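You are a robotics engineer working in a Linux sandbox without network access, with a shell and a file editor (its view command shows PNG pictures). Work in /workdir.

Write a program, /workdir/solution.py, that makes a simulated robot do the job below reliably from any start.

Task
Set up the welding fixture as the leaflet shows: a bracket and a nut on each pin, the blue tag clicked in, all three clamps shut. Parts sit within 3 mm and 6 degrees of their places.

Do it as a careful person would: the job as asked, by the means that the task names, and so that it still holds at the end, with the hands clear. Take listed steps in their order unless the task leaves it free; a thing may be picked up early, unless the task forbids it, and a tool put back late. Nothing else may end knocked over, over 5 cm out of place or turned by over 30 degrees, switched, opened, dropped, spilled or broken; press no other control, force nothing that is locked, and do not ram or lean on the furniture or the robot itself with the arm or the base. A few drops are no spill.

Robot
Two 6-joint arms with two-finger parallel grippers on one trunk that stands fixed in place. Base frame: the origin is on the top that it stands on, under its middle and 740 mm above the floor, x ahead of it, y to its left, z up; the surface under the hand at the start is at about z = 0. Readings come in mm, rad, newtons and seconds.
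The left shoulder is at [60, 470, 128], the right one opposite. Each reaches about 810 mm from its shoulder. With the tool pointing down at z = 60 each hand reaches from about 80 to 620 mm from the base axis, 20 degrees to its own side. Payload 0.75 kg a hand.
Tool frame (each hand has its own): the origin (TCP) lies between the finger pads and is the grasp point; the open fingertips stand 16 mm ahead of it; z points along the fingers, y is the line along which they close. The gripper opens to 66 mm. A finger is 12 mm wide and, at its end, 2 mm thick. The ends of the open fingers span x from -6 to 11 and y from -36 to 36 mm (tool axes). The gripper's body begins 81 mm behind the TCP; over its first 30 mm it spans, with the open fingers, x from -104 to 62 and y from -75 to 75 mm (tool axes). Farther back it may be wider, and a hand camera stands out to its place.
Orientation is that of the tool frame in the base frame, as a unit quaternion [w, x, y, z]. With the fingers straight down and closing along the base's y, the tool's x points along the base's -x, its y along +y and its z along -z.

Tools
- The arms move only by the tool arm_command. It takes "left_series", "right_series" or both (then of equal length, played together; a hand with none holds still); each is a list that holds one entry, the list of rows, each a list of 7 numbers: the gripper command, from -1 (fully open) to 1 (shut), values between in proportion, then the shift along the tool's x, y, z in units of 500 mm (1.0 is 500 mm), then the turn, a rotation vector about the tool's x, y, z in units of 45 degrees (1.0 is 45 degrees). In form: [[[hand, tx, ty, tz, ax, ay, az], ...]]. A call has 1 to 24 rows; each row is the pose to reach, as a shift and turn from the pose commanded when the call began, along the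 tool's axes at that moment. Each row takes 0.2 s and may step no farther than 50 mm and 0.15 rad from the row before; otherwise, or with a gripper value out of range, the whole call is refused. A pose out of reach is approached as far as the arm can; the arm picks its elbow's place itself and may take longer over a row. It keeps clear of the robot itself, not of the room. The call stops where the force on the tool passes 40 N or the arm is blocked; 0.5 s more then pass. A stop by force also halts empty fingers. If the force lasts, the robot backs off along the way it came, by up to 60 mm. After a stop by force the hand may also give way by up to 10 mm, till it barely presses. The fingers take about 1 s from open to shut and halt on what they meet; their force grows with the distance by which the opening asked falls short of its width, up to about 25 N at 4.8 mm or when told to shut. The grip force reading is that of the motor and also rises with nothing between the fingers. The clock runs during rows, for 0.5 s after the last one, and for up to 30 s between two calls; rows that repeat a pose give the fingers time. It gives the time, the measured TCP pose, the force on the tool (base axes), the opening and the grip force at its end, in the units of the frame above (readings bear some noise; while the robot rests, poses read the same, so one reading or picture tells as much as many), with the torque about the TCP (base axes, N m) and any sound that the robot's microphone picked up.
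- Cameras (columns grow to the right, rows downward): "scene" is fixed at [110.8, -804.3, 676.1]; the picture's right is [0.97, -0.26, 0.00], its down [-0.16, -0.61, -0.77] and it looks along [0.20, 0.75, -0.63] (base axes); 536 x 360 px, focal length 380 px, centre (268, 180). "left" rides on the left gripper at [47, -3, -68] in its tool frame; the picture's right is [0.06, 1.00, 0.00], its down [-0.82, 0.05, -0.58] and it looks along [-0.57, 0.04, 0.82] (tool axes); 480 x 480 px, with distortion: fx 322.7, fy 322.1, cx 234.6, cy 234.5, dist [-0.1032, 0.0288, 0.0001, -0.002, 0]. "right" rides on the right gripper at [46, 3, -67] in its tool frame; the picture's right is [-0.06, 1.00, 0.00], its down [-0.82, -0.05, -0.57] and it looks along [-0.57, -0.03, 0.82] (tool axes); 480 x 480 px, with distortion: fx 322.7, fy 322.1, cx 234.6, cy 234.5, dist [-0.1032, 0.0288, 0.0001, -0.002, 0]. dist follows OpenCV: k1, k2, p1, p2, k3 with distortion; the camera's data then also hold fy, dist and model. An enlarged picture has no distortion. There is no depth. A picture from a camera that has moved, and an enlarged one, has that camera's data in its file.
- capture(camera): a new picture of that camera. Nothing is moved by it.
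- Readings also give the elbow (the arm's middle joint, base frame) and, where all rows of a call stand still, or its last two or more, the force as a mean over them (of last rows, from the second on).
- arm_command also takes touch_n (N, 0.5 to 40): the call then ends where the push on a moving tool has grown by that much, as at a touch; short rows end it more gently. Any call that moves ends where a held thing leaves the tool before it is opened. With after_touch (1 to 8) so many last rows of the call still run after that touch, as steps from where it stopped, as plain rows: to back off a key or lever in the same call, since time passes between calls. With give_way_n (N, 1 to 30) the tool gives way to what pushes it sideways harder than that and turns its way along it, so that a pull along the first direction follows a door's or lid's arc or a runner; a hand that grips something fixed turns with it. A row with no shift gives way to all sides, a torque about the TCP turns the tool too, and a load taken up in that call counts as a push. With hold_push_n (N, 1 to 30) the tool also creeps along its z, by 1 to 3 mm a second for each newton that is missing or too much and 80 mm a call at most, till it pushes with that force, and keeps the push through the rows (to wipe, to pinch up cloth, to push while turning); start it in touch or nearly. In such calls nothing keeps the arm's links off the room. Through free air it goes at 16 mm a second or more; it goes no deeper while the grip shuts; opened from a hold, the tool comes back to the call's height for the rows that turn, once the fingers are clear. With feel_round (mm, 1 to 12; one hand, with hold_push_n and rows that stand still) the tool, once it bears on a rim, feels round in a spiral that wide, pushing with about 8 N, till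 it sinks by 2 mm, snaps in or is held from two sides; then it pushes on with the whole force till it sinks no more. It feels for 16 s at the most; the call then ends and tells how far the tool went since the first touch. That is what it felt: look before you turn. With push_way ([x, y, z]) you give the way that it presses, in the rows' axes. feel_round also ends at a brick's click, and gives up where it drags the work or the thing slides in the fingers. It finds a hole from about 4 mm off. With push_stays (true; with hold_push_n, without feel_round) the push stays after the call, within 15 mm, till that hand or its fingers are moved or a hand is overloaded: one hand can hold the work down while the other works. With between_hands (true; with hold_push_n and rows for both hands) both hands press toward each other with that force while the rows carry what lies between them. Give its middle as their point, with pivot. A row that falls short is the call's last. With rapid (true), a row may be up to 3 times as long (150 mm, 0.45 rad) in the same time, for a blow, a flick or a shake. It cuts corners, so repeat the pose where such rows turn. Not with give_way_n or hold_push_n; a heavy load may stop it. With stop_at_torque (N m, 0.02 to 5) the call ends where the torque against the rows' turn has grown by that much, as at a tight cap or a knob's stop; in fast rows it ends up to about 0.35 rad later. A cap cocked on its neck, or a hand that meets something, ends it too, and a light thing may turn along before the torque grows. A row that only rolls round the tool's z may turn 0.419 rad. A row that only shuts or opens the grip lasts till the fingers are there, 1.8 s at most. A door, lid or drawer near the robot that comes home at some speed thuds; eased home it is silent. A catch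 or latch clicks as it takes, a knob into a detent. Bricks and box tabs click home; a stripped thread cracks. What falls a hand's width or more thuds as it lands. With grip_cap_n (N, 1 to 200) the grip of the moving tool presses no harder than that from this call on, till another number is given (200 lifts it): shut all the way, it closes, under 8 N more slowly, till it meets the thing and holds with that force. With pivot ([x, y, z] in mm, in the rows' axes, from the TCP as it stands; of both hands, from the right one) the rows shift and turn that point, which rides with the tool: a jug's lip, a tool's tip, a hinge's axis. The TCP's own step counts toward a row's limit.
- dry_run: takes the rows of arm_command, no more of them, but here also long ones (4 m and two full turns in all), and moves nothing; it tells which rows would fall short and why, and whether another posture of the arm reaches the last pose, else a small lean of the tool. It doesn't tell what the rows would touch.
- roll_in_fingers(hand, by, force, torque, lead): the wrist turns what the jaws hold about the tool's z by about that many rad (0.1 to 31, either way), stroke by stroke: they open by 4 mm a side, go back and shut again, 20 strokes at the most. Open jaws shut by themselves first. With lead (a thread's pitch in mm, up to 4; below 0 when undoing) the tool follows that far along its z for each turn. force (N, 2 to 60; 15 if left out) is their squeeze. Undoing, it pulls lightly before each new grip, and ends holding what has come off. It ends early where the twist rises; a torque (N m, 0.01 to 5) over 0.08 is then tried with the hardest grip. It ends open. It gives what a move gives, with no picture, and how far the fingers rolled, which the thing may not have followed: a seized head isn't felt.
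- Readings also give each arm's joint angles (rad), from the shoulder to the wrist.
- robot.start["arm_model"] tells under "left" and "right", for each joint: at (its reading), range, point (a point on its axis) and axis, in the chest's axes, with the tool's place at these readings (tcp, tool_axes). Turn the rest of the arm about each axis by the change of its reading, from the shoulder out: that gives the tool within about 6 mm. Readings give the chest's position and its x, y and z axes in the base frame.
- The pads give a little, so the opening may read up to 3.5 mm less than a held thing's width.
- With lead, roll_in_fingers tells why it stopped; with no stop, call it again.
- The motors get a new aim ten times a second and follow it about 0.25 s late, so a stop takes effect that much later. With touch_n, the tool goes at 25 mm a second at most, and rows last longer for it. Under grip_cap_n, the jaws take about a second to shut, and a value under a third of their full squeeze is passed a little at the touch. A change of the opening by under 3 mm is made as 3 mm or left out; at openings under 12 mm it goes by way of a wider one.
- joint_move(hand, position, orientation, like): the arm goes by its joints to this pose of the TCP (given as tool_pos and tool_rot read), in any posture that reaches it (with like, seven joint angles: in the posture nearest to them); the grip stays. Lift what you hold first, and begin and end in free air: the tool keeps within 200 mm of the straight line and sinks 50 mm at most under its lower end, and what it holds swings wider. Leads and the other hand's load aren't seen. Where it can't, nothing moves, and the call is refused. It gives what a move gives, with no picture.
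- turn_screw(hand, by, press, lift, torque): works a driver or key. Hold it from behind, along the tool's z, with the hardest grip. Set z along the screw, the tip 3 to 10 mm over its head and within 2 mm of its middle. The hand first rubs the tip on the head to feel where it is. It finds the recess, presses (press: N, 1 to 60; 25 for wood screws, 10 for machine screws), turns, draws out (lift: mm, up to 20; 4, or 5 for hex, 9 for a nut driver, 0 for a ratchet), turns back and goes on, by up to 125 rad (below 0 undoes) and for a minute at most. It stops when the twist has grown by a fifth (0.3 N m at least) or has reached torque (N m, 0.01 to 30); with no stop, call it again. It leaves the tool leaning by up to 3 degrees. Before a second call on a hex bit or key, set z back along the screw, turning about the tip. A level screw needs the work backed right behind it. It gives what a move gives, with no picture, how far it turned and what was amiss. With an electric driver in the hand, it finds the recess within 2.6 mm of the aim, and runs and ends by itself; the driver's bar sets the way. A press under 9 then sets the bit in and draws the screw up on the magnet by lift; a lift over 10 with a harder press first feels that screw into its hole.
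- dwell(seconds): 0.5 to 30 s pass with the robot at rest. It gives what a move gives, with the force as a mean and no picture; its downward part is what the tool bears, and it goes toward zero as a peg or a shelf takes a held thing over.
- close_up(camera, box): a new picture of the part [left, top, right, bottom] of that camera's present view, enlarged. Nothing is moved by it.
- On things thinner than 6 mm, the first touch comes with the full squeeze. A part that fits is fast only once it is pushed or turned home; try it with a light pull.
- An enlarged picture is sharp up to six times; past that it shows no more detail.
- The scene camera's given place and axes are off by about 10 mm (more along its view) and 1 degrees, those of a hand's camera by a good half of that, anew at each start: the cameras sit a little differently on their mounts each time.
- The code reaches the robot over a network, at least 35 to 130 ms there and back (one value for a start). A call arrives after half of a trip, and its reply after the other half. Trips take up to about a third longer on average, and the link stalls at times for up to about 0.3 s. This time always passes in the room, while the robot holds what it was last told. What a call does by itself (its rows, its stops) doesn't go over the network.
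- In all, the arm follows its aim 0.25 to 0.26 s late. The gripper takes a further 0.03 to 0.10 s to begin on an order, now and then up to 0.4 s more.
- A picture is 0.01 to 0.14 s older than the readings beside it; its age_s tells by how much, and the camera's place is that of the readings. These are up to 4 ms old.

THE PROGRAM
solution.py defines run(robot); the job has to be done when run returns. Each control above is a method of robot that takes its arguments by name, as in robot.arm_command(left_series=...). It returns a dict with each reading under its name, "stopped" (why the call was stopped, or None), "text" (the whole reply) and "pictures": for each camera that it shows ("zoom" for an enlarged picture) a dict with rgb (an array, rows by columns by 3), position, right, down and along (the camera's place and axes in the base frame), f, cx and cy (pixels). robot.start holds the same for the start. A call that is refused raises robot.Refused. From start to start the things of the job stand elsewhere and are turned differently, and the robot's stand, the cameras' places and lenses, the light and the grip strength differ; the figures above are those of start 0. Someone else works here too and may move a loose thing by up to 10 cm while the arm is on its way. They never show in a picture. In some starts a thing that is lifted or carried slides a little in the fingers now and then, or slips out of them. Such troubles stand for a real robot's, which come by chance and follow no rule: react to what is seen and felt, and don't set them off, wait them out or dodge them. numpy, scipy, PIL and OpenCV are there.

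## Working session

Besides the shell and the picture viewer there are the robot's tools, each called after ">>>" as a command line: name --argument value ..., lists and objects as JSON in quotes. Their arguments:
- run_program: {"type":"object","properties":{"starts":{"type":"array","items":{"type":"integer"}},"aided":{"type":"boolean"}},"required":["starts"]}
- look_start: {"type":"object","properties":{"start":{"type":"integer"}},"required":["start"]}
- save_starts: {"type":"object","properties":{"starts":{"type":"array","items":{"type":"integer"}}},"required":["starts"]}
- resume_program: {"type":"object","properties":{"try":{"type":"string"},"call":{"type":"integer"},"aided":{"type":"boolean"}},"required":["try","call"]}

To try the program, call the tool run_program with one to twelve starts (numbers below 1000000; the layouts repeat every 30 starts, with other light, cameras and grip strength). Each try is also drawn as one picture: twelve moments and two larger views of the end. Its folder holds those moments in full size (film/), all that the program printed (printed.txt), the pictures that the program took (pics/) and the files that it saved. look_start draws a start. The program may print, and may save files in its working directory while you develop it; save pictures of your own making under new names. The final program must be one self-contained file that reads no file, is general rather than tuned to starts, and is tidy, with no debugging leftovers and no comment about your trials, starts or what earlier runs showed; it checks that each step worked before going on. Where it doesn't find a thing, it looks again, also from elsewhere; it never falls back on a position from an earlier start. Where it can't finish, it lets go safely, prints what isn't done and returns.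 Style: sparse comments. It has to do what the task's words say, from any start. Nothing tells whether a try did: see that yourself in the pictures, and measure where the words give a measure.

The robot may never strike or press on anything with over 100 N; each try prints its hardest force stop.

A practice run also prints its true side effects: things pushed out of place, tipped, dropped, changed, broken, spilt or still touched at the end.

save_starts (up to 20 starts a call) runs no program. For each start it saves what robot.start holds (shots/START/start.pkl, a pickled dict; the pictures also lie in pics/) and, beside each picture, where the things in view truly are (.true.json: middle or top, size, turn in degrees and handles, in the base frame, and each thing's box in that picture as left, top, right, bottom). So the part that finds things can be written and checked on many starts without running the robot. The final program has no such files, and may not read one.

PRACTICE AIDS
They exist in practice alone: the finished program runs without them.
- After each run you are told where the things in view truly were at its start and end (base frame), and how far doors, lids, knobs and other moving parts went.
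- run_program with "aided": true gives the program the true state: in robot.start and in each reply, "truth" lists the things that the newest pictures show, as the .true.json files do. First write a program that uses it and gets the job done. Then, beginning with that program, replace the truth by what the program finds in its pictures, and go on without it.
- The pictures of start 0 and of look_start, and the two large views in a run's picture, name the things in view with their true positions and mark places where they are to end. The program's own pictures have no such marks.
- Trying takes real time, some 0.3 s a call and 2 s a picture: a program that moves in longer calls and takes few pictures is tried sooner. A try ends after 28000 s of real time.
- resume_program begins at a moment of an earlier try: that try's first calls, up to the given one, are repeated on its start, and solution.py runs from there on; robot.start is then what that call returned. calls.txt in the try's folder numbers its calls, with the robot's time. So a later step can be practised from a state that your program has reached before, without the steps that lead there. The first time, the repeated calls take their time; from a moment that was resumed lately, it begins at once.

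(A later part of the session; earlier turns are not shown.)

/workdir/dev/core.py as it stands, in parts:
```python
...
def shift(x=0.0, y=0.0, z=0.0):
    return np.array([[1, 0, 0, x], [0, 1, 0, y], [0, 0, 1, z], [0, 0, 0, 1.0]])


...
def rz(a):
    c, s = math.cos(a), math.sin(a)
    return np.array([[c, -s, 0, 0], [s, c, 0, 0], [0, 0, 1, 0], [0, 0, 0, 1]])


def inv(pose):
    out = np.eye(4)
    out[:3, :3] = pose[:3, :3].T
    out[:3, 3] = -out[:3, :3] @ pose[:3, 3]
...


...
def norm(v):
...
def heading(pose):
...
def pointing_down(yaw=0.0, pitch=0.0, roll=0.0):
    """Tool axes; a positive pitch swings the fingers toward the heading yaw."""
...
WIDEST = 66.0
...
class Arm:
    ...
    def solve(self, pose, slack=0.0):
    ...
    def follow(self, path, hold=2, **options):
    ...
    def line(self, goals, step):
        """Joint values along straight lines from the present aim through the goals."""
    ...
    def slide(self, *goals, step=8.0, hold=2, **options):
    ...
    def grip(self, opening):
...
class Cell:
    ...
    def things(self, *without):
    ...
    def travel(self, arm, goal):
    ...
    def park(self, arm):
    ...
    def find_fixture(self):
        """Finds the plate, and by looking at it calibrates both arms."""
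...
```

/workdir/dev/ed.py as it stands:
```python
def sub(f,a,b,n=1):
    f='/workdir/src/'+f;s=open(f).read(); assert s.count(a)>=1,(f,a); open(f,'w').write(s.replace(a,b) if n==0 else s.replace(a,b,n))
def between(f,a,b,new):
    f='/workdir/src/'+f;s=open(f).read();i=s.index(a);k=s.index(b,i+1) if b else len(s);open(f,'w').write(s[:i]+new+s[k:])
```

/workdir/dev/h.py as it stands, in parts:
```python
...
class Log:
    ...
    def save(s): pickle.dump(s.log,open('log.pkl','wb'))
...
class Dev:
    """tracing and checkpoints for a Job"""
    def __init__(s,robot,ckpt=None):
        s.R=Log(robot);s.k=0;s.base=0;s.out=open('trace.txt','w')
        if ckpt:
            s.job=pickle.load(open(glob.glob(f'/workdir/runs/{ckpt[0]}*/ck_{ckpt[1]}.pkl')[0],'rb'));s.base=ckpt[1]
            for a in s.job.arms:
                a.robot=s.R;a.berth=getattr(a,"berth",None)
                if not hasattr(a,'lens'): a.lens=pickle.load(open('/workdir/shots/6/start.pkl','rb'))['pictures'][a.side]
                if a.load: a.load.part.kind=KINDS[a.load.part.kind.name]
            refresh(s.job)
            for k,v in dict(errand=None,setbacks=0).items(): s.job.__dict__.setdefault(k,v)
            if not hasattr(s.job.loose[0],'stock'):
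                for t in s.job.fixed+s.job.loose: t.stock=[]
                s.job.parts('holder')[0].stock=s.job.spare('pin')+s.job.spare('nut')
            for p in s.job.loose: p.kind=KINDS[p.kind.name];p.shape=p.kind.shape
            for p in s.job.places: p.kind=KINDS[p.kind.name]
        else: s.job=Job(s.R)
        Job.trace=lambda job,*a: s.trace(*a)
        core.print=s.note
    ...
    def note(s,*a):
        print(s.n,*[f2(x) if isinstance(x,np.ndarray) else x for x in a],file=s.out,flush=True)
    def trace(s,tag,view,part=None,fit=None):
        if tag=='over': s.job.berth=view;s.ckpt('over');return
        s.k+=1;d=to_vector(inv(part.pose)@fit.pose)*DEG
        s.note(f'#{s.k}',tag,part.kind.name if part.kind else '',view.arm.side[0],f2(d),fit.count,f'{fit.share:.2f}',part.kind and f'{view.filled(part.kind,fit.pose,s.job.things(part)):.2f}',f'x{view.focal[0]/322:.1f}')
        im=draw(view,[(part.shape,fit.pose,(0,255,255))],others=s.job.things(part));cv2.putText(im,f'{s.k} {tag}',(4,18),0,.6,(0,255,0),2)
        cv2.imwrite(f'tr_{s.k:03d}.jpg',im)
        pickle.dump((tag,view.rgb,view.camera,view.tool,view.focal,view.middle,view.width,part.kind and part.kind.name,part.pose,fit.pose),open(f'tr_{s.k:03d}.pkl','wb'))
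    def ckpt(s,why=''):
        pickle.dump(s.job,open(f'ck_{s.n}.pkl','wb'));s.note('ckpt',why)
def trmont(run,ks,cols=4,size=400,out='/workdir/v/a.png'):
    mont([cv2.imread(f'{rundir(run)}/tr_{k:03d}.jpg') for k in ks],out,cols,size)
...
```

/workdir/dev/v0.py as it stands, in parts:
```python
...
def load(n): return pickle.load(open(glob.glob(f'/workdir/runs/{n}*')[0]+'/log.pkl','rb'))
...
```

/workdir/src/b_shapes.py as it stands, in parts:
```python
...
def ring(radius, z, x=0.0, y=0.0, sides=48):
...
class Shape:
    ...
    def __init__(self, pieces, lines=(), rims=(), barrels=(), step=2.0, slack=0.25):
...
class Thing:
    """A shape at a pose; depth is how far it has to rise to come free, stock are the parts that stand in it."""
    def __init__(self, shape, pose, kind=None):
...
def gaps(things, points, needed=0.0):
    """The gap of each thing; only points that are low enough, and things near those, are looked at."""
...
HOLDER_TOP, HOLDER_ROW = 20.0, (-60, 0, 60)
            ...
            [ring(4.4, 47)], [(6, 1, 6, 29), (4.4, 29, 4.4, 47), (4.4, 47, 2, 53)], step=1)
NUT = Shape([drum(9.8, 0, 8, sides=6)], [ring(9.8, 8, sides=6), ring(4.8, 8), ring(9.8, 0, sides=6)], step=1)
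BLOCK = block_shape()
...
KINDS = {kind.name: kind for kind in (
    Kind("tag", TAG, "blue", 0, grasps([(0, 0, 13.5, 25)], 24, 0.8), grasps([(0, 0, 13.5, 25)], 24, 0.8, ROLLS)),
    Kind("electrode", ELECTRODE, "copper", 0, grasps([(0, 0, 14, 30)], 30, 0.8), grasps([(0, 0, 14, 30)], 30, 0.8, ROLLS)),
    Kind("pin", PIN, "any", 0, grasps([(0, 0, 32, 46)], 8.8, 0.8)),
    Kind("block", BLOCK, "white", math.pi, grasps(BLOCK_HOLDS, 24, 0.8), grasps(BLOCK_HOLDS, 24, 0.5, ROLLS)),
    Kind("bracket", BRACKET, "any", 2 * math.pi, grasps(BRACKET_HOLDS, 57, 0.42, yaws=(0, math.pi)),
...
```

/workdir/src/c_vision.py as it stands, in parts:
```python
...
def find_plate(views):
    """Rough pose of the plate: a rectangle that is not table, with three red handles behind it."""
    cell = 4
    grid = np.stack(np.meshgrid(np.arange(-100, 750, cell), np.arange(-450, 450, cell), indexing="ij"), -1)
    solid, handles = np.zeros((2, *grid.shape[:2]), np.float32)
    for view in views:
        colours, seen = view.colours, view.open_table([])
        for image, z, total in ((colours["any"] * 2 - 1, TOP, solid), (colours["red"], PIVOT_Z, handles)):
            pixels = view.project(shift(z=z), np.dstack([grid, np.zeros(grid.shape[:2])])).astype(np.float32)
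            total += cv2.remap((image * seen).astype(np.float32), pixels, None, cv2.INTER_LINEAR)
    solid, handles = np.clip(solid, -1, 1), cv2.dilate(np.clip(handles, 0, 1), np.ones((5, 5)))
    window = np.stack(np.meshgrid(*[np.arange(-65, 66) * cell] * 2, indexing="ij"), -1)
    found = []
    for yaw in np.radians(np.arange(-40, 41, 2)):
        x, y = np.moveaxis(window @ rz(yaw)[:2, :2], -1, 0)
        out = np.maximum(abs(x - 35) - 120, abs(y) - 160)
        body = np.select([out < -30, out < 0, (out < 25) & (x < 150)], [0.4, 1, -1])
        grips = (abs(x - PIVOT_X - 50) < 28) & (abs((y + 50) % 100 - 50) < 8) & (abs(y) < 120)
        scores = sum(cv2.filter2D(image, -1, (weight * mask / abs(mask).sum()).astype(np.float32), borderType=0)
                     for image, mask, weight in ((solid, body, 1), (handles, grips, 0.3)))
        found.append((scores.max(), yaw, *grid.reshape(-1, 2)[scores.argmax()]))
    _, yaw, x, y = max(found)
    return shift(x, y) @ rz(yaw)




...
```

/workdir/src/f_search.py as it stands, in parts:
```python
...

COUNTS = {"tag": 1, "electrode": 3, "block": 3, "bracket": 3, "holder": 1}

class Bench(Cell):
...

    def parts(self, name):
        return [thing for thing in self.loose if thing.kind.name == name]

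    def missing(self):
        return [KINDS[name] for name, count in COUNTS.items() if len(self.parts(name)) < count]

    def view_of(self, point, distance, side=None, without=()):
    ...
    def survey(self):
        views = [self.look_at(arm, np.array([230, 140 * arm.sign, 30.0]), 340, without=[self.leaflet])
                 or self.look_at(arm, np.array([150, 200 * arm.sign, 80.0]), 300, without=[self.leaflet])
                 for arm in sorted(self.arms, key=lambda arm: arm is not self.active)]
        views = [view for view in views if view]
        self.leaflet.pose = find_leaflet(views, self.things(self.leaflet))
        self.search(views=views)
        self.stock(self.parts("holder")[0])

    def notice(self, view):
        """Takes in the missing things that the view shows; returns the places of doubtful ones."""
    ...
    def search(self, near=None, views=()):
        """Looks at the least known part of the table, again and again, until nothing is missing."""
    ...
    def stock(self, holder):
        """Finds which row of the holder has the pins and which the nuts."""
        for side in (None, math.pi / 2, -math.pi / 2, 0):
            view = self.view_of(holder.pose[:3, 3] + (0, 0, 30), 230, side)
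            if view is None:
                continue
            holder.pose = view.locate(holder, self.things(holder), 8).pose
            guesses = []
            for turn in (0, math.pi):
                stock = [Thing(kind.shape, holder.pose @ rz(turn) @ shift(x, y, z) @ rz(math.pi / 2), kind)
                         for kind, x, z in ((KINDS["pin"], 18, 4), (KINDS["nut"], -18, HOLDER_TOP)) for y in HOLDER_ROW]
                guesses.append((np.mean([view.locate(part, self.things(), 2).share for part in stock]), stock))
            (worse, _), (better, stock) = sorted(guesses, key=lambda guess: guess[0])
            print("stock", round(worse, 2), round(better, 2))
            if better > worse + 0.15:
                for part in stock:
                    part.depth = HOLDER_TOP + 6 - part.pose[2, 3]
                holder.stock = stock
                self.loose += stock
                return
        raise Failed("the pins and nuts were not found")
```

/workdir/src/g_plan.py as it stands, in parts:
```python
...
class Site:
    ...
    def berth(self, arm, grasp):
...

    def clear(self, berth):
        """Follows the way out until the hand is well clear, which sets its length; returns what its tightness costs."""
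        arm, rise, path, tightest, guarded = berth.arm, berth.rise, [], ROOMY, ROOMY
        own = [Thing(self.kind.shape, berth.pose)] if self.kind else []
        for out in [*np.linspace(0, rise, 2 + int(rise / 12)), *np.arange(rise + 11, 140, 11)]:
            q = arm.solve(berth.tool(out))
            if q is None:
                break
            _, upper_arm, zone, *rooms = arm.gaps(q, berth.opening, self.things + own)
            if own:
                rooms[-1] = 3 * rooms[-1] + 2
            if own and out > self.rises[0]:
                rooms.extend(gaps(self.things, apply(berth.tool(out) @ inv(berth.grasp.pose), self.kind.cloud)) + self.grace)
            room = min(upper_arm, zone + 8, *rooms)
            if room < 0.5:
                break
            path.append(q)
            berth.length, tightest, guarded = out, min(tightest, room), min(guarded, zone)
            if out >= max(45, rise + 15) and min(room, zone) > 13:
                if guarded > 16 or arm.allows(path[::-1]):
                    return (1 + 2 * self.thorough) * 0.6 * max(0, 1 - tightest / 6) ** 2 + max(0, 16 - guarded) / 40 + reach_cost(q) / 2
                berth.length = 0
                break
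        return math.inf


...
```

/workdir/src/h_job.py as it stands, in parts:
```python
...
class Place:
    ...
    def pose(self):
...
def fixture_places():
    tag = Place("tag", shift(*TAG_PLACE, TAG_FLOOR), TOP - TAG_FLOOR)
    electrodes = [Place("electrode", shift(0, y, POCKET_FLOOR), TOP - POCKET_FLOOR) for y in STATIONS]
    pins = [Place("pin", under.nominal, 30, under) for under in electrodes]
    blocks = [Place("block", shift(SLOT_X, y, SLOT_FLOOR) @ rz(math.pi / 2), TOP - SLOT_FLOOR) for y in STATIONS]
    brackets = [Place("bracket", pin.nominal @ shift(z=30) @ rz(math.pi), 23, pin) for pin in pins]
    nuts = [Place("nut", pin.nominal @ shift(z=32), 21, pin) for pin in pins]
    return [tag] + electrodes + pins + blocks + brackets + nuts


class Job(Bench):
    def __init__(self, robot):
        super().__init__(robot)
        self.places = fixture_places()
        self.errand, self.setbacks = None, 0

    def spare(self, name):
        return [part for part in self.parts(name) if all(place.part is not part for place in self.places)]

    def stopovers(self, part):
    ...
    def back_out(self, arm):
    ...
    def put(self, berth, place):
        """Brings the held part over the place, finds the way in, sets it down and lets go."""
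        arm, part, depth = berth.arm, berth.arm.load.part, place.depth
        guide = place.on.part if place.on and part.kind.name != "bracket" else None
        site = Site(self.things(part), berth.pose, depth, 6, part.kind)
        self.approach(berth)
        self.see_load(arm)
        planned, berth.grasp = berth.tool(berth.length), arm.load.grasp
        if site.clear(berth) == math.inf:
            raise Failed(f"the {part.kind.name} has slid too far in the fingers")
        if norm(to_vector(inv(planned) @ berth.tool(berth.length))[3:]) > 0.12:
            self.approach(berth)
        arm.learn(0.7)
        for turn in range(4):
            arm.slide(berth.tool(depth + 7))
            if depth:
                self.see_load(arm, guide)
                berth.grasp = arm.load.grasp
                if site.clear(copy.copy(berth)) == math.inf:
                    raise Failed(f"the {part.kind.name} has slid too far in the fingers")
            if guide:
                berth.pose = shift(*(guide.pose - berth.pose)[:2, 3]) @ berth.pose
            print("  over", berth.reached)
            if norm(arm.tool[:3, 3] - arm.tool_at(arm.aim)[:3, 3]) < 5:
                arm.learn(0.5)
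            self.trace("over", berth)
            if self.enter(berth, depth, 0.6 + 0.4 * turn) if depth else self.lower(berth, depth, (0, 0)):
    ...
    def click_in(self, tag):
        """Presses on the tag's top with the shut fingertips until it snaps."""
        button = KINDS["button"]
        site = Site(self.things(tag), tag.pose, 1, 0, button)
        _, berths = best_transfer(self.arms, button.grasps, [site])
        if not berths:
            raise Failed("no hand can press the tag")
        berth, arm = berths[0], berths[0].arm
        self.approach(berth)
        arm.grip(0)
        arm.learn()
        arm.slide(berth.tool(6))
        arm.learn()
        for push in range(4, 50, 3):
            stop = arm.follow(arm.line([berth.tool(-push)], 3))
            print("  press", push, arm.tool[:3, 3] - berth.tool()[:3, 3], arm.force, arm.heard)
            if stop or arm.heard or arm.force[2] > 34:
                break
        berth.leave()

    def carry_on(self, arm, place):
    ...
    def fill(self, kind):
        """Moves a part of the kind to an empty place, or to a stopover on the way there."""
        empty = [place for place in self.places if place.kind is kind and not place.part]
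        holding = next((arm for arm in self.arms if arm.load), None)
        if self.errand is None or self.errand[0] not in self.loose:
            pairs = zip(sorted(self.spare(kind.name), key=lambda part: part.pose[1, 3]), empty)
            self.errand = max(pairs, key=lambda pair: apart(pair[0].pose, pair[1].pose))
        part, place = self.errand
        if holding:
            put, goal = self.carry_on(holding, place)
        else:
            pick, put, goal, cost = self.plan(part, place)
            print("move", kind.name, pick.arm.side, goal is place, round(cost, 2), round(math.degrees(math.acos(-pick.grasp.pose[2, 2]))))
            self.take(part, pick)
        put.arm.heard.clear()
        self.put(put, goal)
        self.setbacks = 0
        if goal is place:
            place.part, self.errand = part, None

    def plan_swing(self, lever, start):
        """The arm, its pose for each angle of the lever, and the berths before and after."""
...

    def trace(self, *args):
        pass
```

View /workdir/v/a.png

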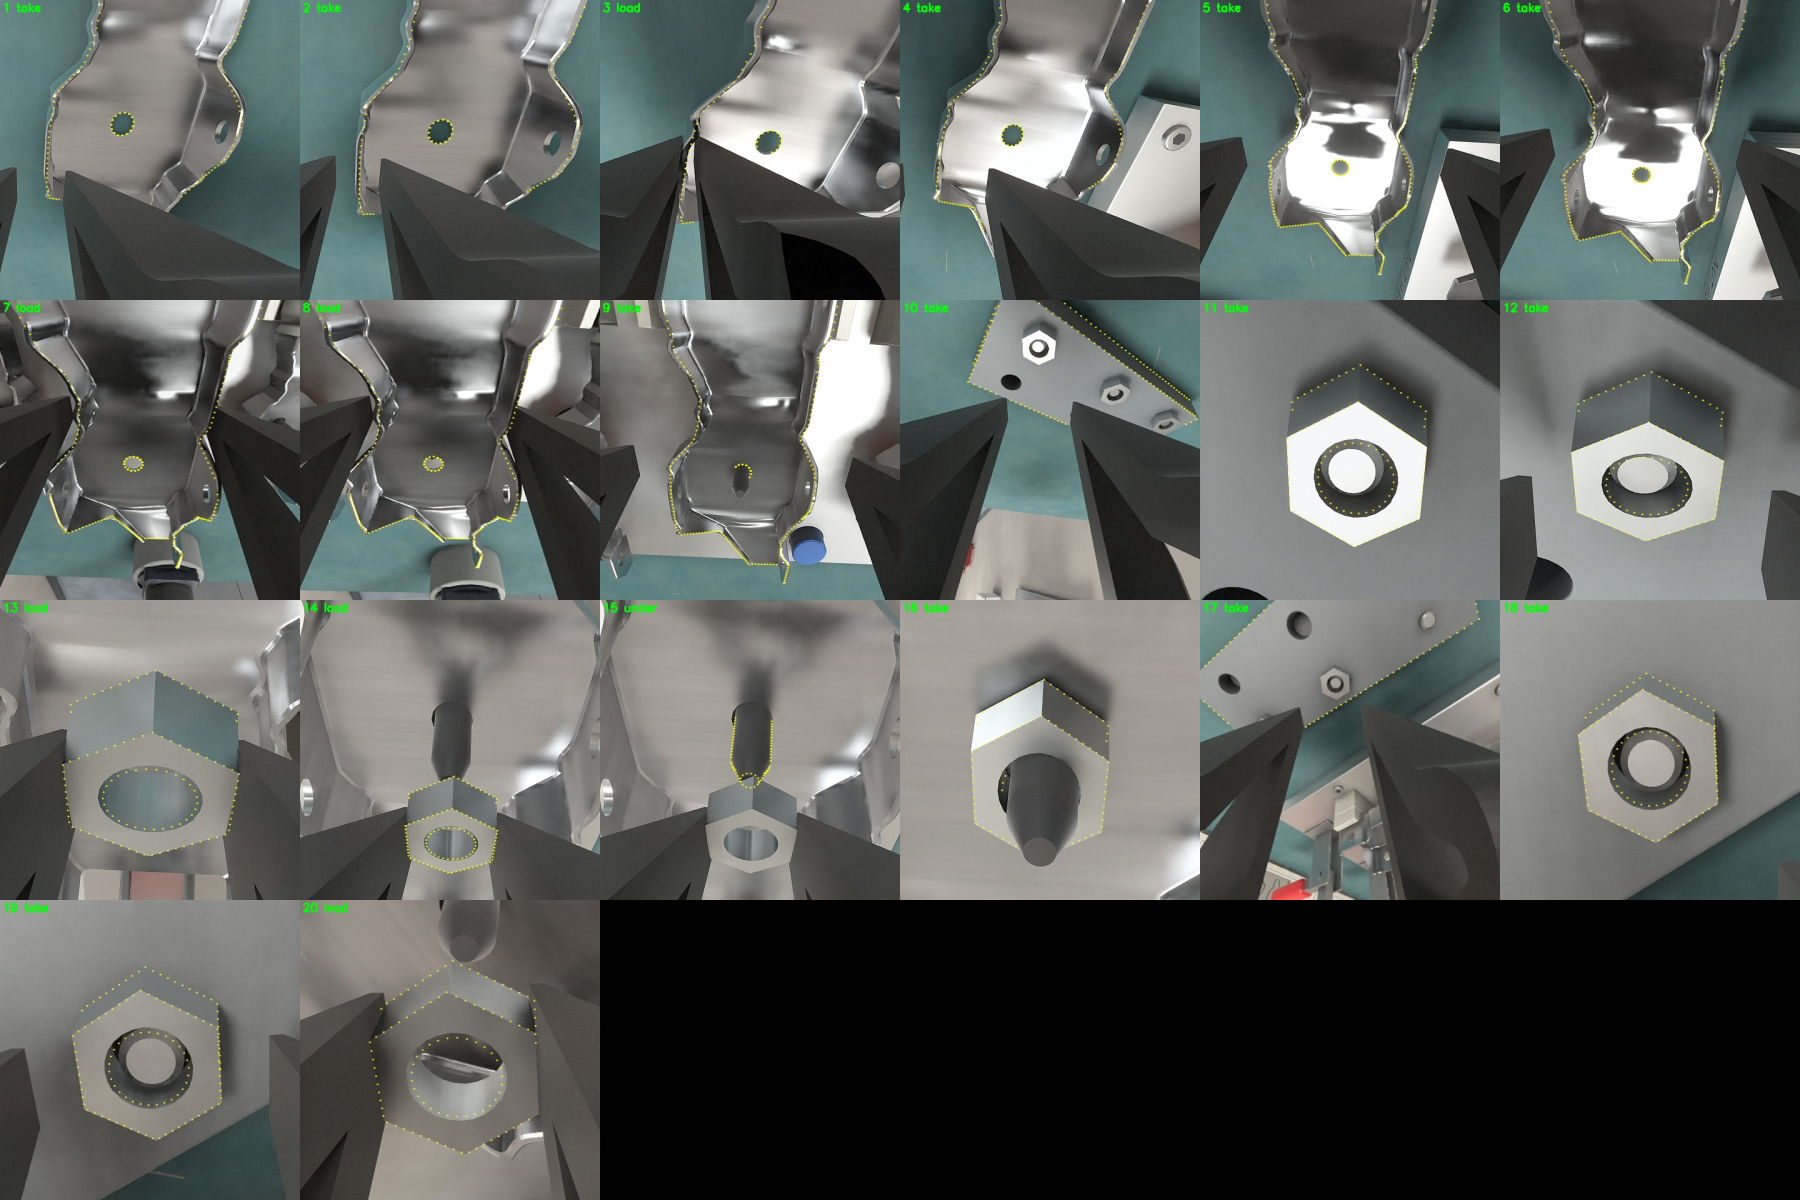

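```bash
cd /workdir/dev; export OMP_NUM_THREADS=1; cat > e1.py <<'E'
from ed import *
sub('b_shapes.py','ring(4.8, 8), ring(9.8, 0','ring(5.4, 8), ring(9.8, 0')
sub('h_job.py','shift(z=32), 21, pin)','shift(z=33), 20, pin)')
sub('g_plan.py','def clear(self, berth):','def clear(self, berth, least=0.5):')
sub('g_plan.py','if room < 0.5:','if room < least:')
sub('h_job.py','site.clear(berth) ==','site.clear(berth, -2) ==')
sub('h_job.py','site.clear(copy.copy(berth)) ==','site.clear(copy.copy(berth), -2) ==')
sub('f_search.py','''COUNTS = {"tag": 1, "electrode": 3, "block": 3, "bracket": 3, "holder": 1}''','''COUNTS = {"tag": 1, "electrode": 3, "pin": 3, "block": 3, "bracket": 3, "nut": 3, "holder": 1}''')
sub('f_search.py','''    def parts(self, name):''','''    def __init__(self, robot):
        super().__init__(robot)
        # What the holder should have, as long as that has not been seen.
        self.slots = [(KINDS[name], shift(x, y, z) @ rz(math.pi / 2))
                      for name, x, z in (("pin", 18, 4), ("nut", -18, HOLDER_TOP)) for y in HOLDER_ROW]
        self.last_seen = None

    def parts(self, name):''')
sub('f_search.py','''        return [KINDS[name] for name, count in COUNTS.items() if len(self.parts(name)) < count]
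''','''        known = [thing.kind for thing in self.loose] + [kind for kind, _ in self.slots]
        return [KINDS[name] for name, count in COUNTS.items() if known.count(KINDS[name]) < count]

    def forget(self, thing):
        self.last_seen = thing.pose[:3, 3] * (1, 1, 0)
        self.slots += [(part.kind, inv(thing.pose) @ part.pose) for part in thing.stock]
        self.loose = [other for other in self.loose if other is not thing and other not in thing.stock]
        for other in self.loose:
            other.stock = [part for part in other.stock if part is not thing]
''')
sub('f_search.py','''        self.search(views=views)
        self.stock(self.parts("holder")[0])
''','''        for view in views:
            self.notice(view)
        self.search(views=views)
''')
sub('f_search.py','''        for view in views:
            self.notice(view)
''','')
sub('f_search.py','''                stock = [Thing(kind.shape, holder.pose @ rz(turn) @ shift(x, y, z) @ rz(math.pi / 2), kind)
                         for kind, x, z in ((KINDS["pin"], 18, 4), (KINDS["nut"], -18, HOLDER_TOP)) for y in HOLDER_ROW]
''','''                stock = [Thing(kind.shape, holder.pose @ rz(turn) @ slot, kind) for kind, slot in self.slots]
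''')
sub('f_search.py','''                holder.stock = stock
''','''                holder.stock, self.slots = stock, []
''')
between('h_job.py','    def trace(self',None,'''    def set_down(self, arm):
        """Lowers whatever the fingers hold onto a free spot until it touches, and lets go."""
        part = arm.load.part
        part.pose, things = arm.tool @ arm.load.seat, self.things()
        spots = [np.array([x, y, 0]) for x in range(-200, 241, 40) for y in range(-400, 401, 40)]
        for spot in sorted(spots, key=lambda spot: norm(spot - part.pose[:3, 3])):
            if gaps(things, ring(part.shape.radius, 10, *spot[:2], 12), 10).min() > 5 < gaps(things, spot[None], 10).min():
                goals = [shift(*spot[:2], z) @ pointing_down(yaw) for yaw in [heading(arm.root) + math.pi / 2 * arm.sign] for z in (90, 17)]
                path = [arm.solve(goal) for goal in goals]
                if all(q is not None and arm.gaps(q, WIDEST, things)[1:].min() > 10 for q in path):
                    self.travel(arm, path[0])
                    arm.follow(arm.line(goals[1:], 4), touch_n=12)
                    part.pose, arm.load = arm.tool @ arm.load.seat, None
                    arm.grip(arm.width + 12)
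                    arm.slide(goals[0])
                    self.forget(part)
                    return

    def recover(self, trouble):
        """Gets the hand free after a step has failed, and takes note of what has gone astray."""
        self.setbacks += 1
        arm = self.active
        if isinstance(trouble, Lost):
            self.forget(trouble.part)
        if arm is None:
            return
        arm.note(arm.robot.dwell(seconds=1))
        if arm.load and arm.width < max(1, arm.load.width - 10):
            part, arm.load.part.pose, arm.load = arm.load.part, arm.tool @ arm.load.seat, None
            self.forget(part)
        if arm.berth and not arm.load:
            arm.grip(max(arm.berth.opening, arm.width + 6))
        self.back_out(arm)
        if arm.load and self.setbacks > 3:
            self.set_down(arm)

    def undone(self):
        """What is left to do, in the leaflet's order."""
        steps = [(f"a {place.kind.name} is not in its place", functools.partial(self.fill, place.kind))
                 for place in self.places if not place.part]
        if self.places[0].part and not self.clicked and self.presses < 3:
            steps.insert(0, ("the tag is not clicked in", functools.partial(self.click_in, self.places[0].part)))
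        return steps + [("a clamp is not shut", functools.partial(self.shut, lever))
                        for lever in self.levers if lever.pose[2, 0] < 0.999]

    def work(self):
        self.find_fixture()
        self.survey()
        trouble = None
        for _ in range(120):
            try:
                if trouble:
                    self.recover(trouble)
                trouble = None
                self.trace("step")
                if self.missing():
                    self.search(self.last_seen)
                if self.slots:
                    self.stock(self.parts("holder")[0])
                if not self.undone():
                    return
                self.undone()[0][1]()
            except Failed as error:
                print("trouble:", error)
                trouble = error
                if self.setbacks > 7:
                    raise

    def trace(self, *args):
        pass


def run(robot):
    job = Job(robot)
    job.work()
    job.park(job.active)
''')
sub('h_job.py','''        self.errand, self.setbacks = None, 0
''','''        self.errand, self.setbacks = None, 0
        self.clicked, self.presses = False, 0
''')
sub('h_job.py','''        berth, arm = berths[0], berths[0].arm
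''','''        berth, arm = berths[0], berths[0].arm
        self.presses += 1
        arm.heard.clear()
''')
sub('h_job.py','''            if stop or arm.heard or arm.force[2] > 34:
                break
''','''            if stop or arm.heard or arm.force[2] > 34:
                break
        self.clicked = bool(arm.heard)
''')
sub('h_job.py','''            place.part, self.errand = part, None
''','''            place.part, self.errand = part, None
            self.clicked |= kind.name == "tag" and any("snap" in sound for sound in put.arm.heard)
''')
sub('h_job.py','''        self.find_fixture()
        self.survey()
''','''        if not self.loose:
            self.find_fixture()
            self.trace("step")
            self.survey()
''')
sub('../dev/h.py','setbacks=0)','setbacks=0,clicked=True,presses=0,slots=[],last_seen=None)')
sub('../dev/h.py',"        if tag=='over'","        if tag=='step': s.ckpt('step');return\n        if tag=='over'")
sub('../dev/h.py',"def trace(s,tag,view,","def trace(s,tag,view=None,")
sub('../dev/h.py',"def trmont(","""def go(robot,ckpt=None):
    D=Dev(robot,ckpt);j=D.job
    try: j.work();j.park(j.active)
    finally: D.R.save()
def trmont(""")
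E
python3 e1.py; python3 build.py; cat > ../solution.py <<'E'
import sys; sys.path.insert(0,'/workdir/dev')
from h import *
def run(robot): go(robot,('036',427))
E
```

```text
(no output)
```

>>> resume_program --try "036_start6" --call 427

```text
start 6: the program ran to its end; ended at 1006 s after 101 calls; force stops 0; side effects: none; picture: runs/037_start6/film.png
truly, at the start (base frame, mm): copper electrode middle [417.0, -314.0, 15.0], turned -112.0 degrees; white rest block middle [517.0, -199.0, 21.0], turned -20.0 degrees; bracket blank middle [185.0, 345.0, 17.0], turned 12.0 degrees; weld nut middle [193.0, -165.0, 24.0], turned -98.0 degrees; copper electrode middle [277.0, -473.0, 15.0], turned -159.0 degrees; black locating pin middle [248.0, -209.0, 31.0], turned -98.0 degrees; white rest block middle [47.0, -173.0, 21.0], turned -82.0 degrees; bracket blank middle [388.0, 481.0, 17.0], turned -135.0 degrees; weld nut middle [253.0, -173.0, 24.0], turned -98.0 degrees; copper electrode middle [324.0, -351.0, 15.0], turned 28.0 degrees; black locating pin middle [307.0, -217.0, 31.0], turned -98.0 degrees; white rest block middle [405.0, -220.0, 21.0], turned 117.0 degrees; bracket blank middle [444.0, 205.0, 17.0], turned 84.0 degrees; weld nut middle [312.0, -182.0, 24.0], turned -98.0 degrees; blue data tag middle [407.0, -150.0, 13.0], turned 83.0 degrees; middle red clamp middle [404.0, 50.0, 79.0], turned to 90.0 degrees (shut 0.0, open 90.0)
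truly, at the end (base frame, mm): black locating pin middle [245.0, 149.0, 35.0], turned -133.0 degrees; white rest block middle [320.0, 50.0, 29.0], turned 90.0 degrees; bracket blank middle [260.0, 50.0, 55.0], turned 179.0 degrees; weld nut middle [246.0, 149.0, 45.0], turned -30.0 degrees; black locating pin middle [245.0, 50.0, 35.0], turned -72.0 degrees; white rest block middle [320.0, 149.0, 29.0], turned 90.0 degrees; bracket blank middle [259.0, 149.0, 55.0], turned 180.0 degrees; weld nut middle [245.0, 51.0, 45.0], turned -91.0 degrees; black locating pin middle [245.0, -50.0, 35.0], turned -78.0 degrees; white rest block middle [320.0, -50.0, 29.0], turned -90.0 degrees; bracket blank middle [260.0, -50.0, 55.0], turned 180.0 degrees; weld nut middle [245.0, -49.0, 45.0], turned -90.0 degrees; blue data tag middle [183.0, 0.0, 21.0], turned 82.0 degrees; left red clamp middle [364.0, 150.0, 93.0], turned to -0.0 degrees (shut 0.0, open 90.0); pin and nut holder middle [248.0, -194.0, 13.0], turned -98.0 degrees; right red clamp middle [364.0, -50.0, 93.0], turned to -0.0 degrees (shut 0.0, open 90.0)
truly, parts that move: middle red clamp turns from 0 (shut) to 90 (open) degrees: 90 at the start, -0 to 90 on the way, -0 at the end; right red clamp turns from 0 (shut) to 90 (open) degrees: 90 at the start, -0 to 90 on the way, -0 at the end; left red clamp turns from 0 (shut) to 90 (open) degrees: 90 at the start, -0 to 90 on the way, -0 at the end
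```

```bash
cd /workdir; ls; ls src dev | head -100; wc -l src/*; ls runs | tail -8
```

```text
dev
pics
runs
shots
solution.py
src
start0
v
dev:
__pycache__
b1.pkl
b1.py
b2.py
b3.py
b4.py
build.py
c1.py
cal1.pkl
cal1.py
cal2.py
cal3.py
calu.py
calx.pkl
cams006.pkl
core.py
d1.py
d2.py
e1.py
ed.py
fitplate.py
fitplate2.py
fr1.py
fr2.py
fr3.py
fr4.py
fr5.py
g1.py
g2.py
g3.py
h.py
k0.py
l1.py
l2.py
mont.py
p1.py
p2.py
plate.py
q1.py
q2.py
q3.py
q4.py
q5.py
q6.py
q7.py
q8.py
r1.pkl
r1.py
s1.py
synth.py
t1.py
t2.py
t3.py
t4.py
truth.py
v0.py

src:
a_geometry.py
b_shapes.py
c_vision.py
d_arm.py
e_cell.py
f_search.py
g_plan.py
h_job.py
  126 src/a_geometry.py
  271 src/b_shapes.py
  303 src/c_vision.py
  197 src/d_arm.py
  190 src/e_cell.py
  119 src/f_search.py
  117 src/g_plan.py
  469 src/h_job.py
 1792 total
030_start6
031_start6
032_start6
033_start6
034_start6
035_start6
036_start6
037_start6
```

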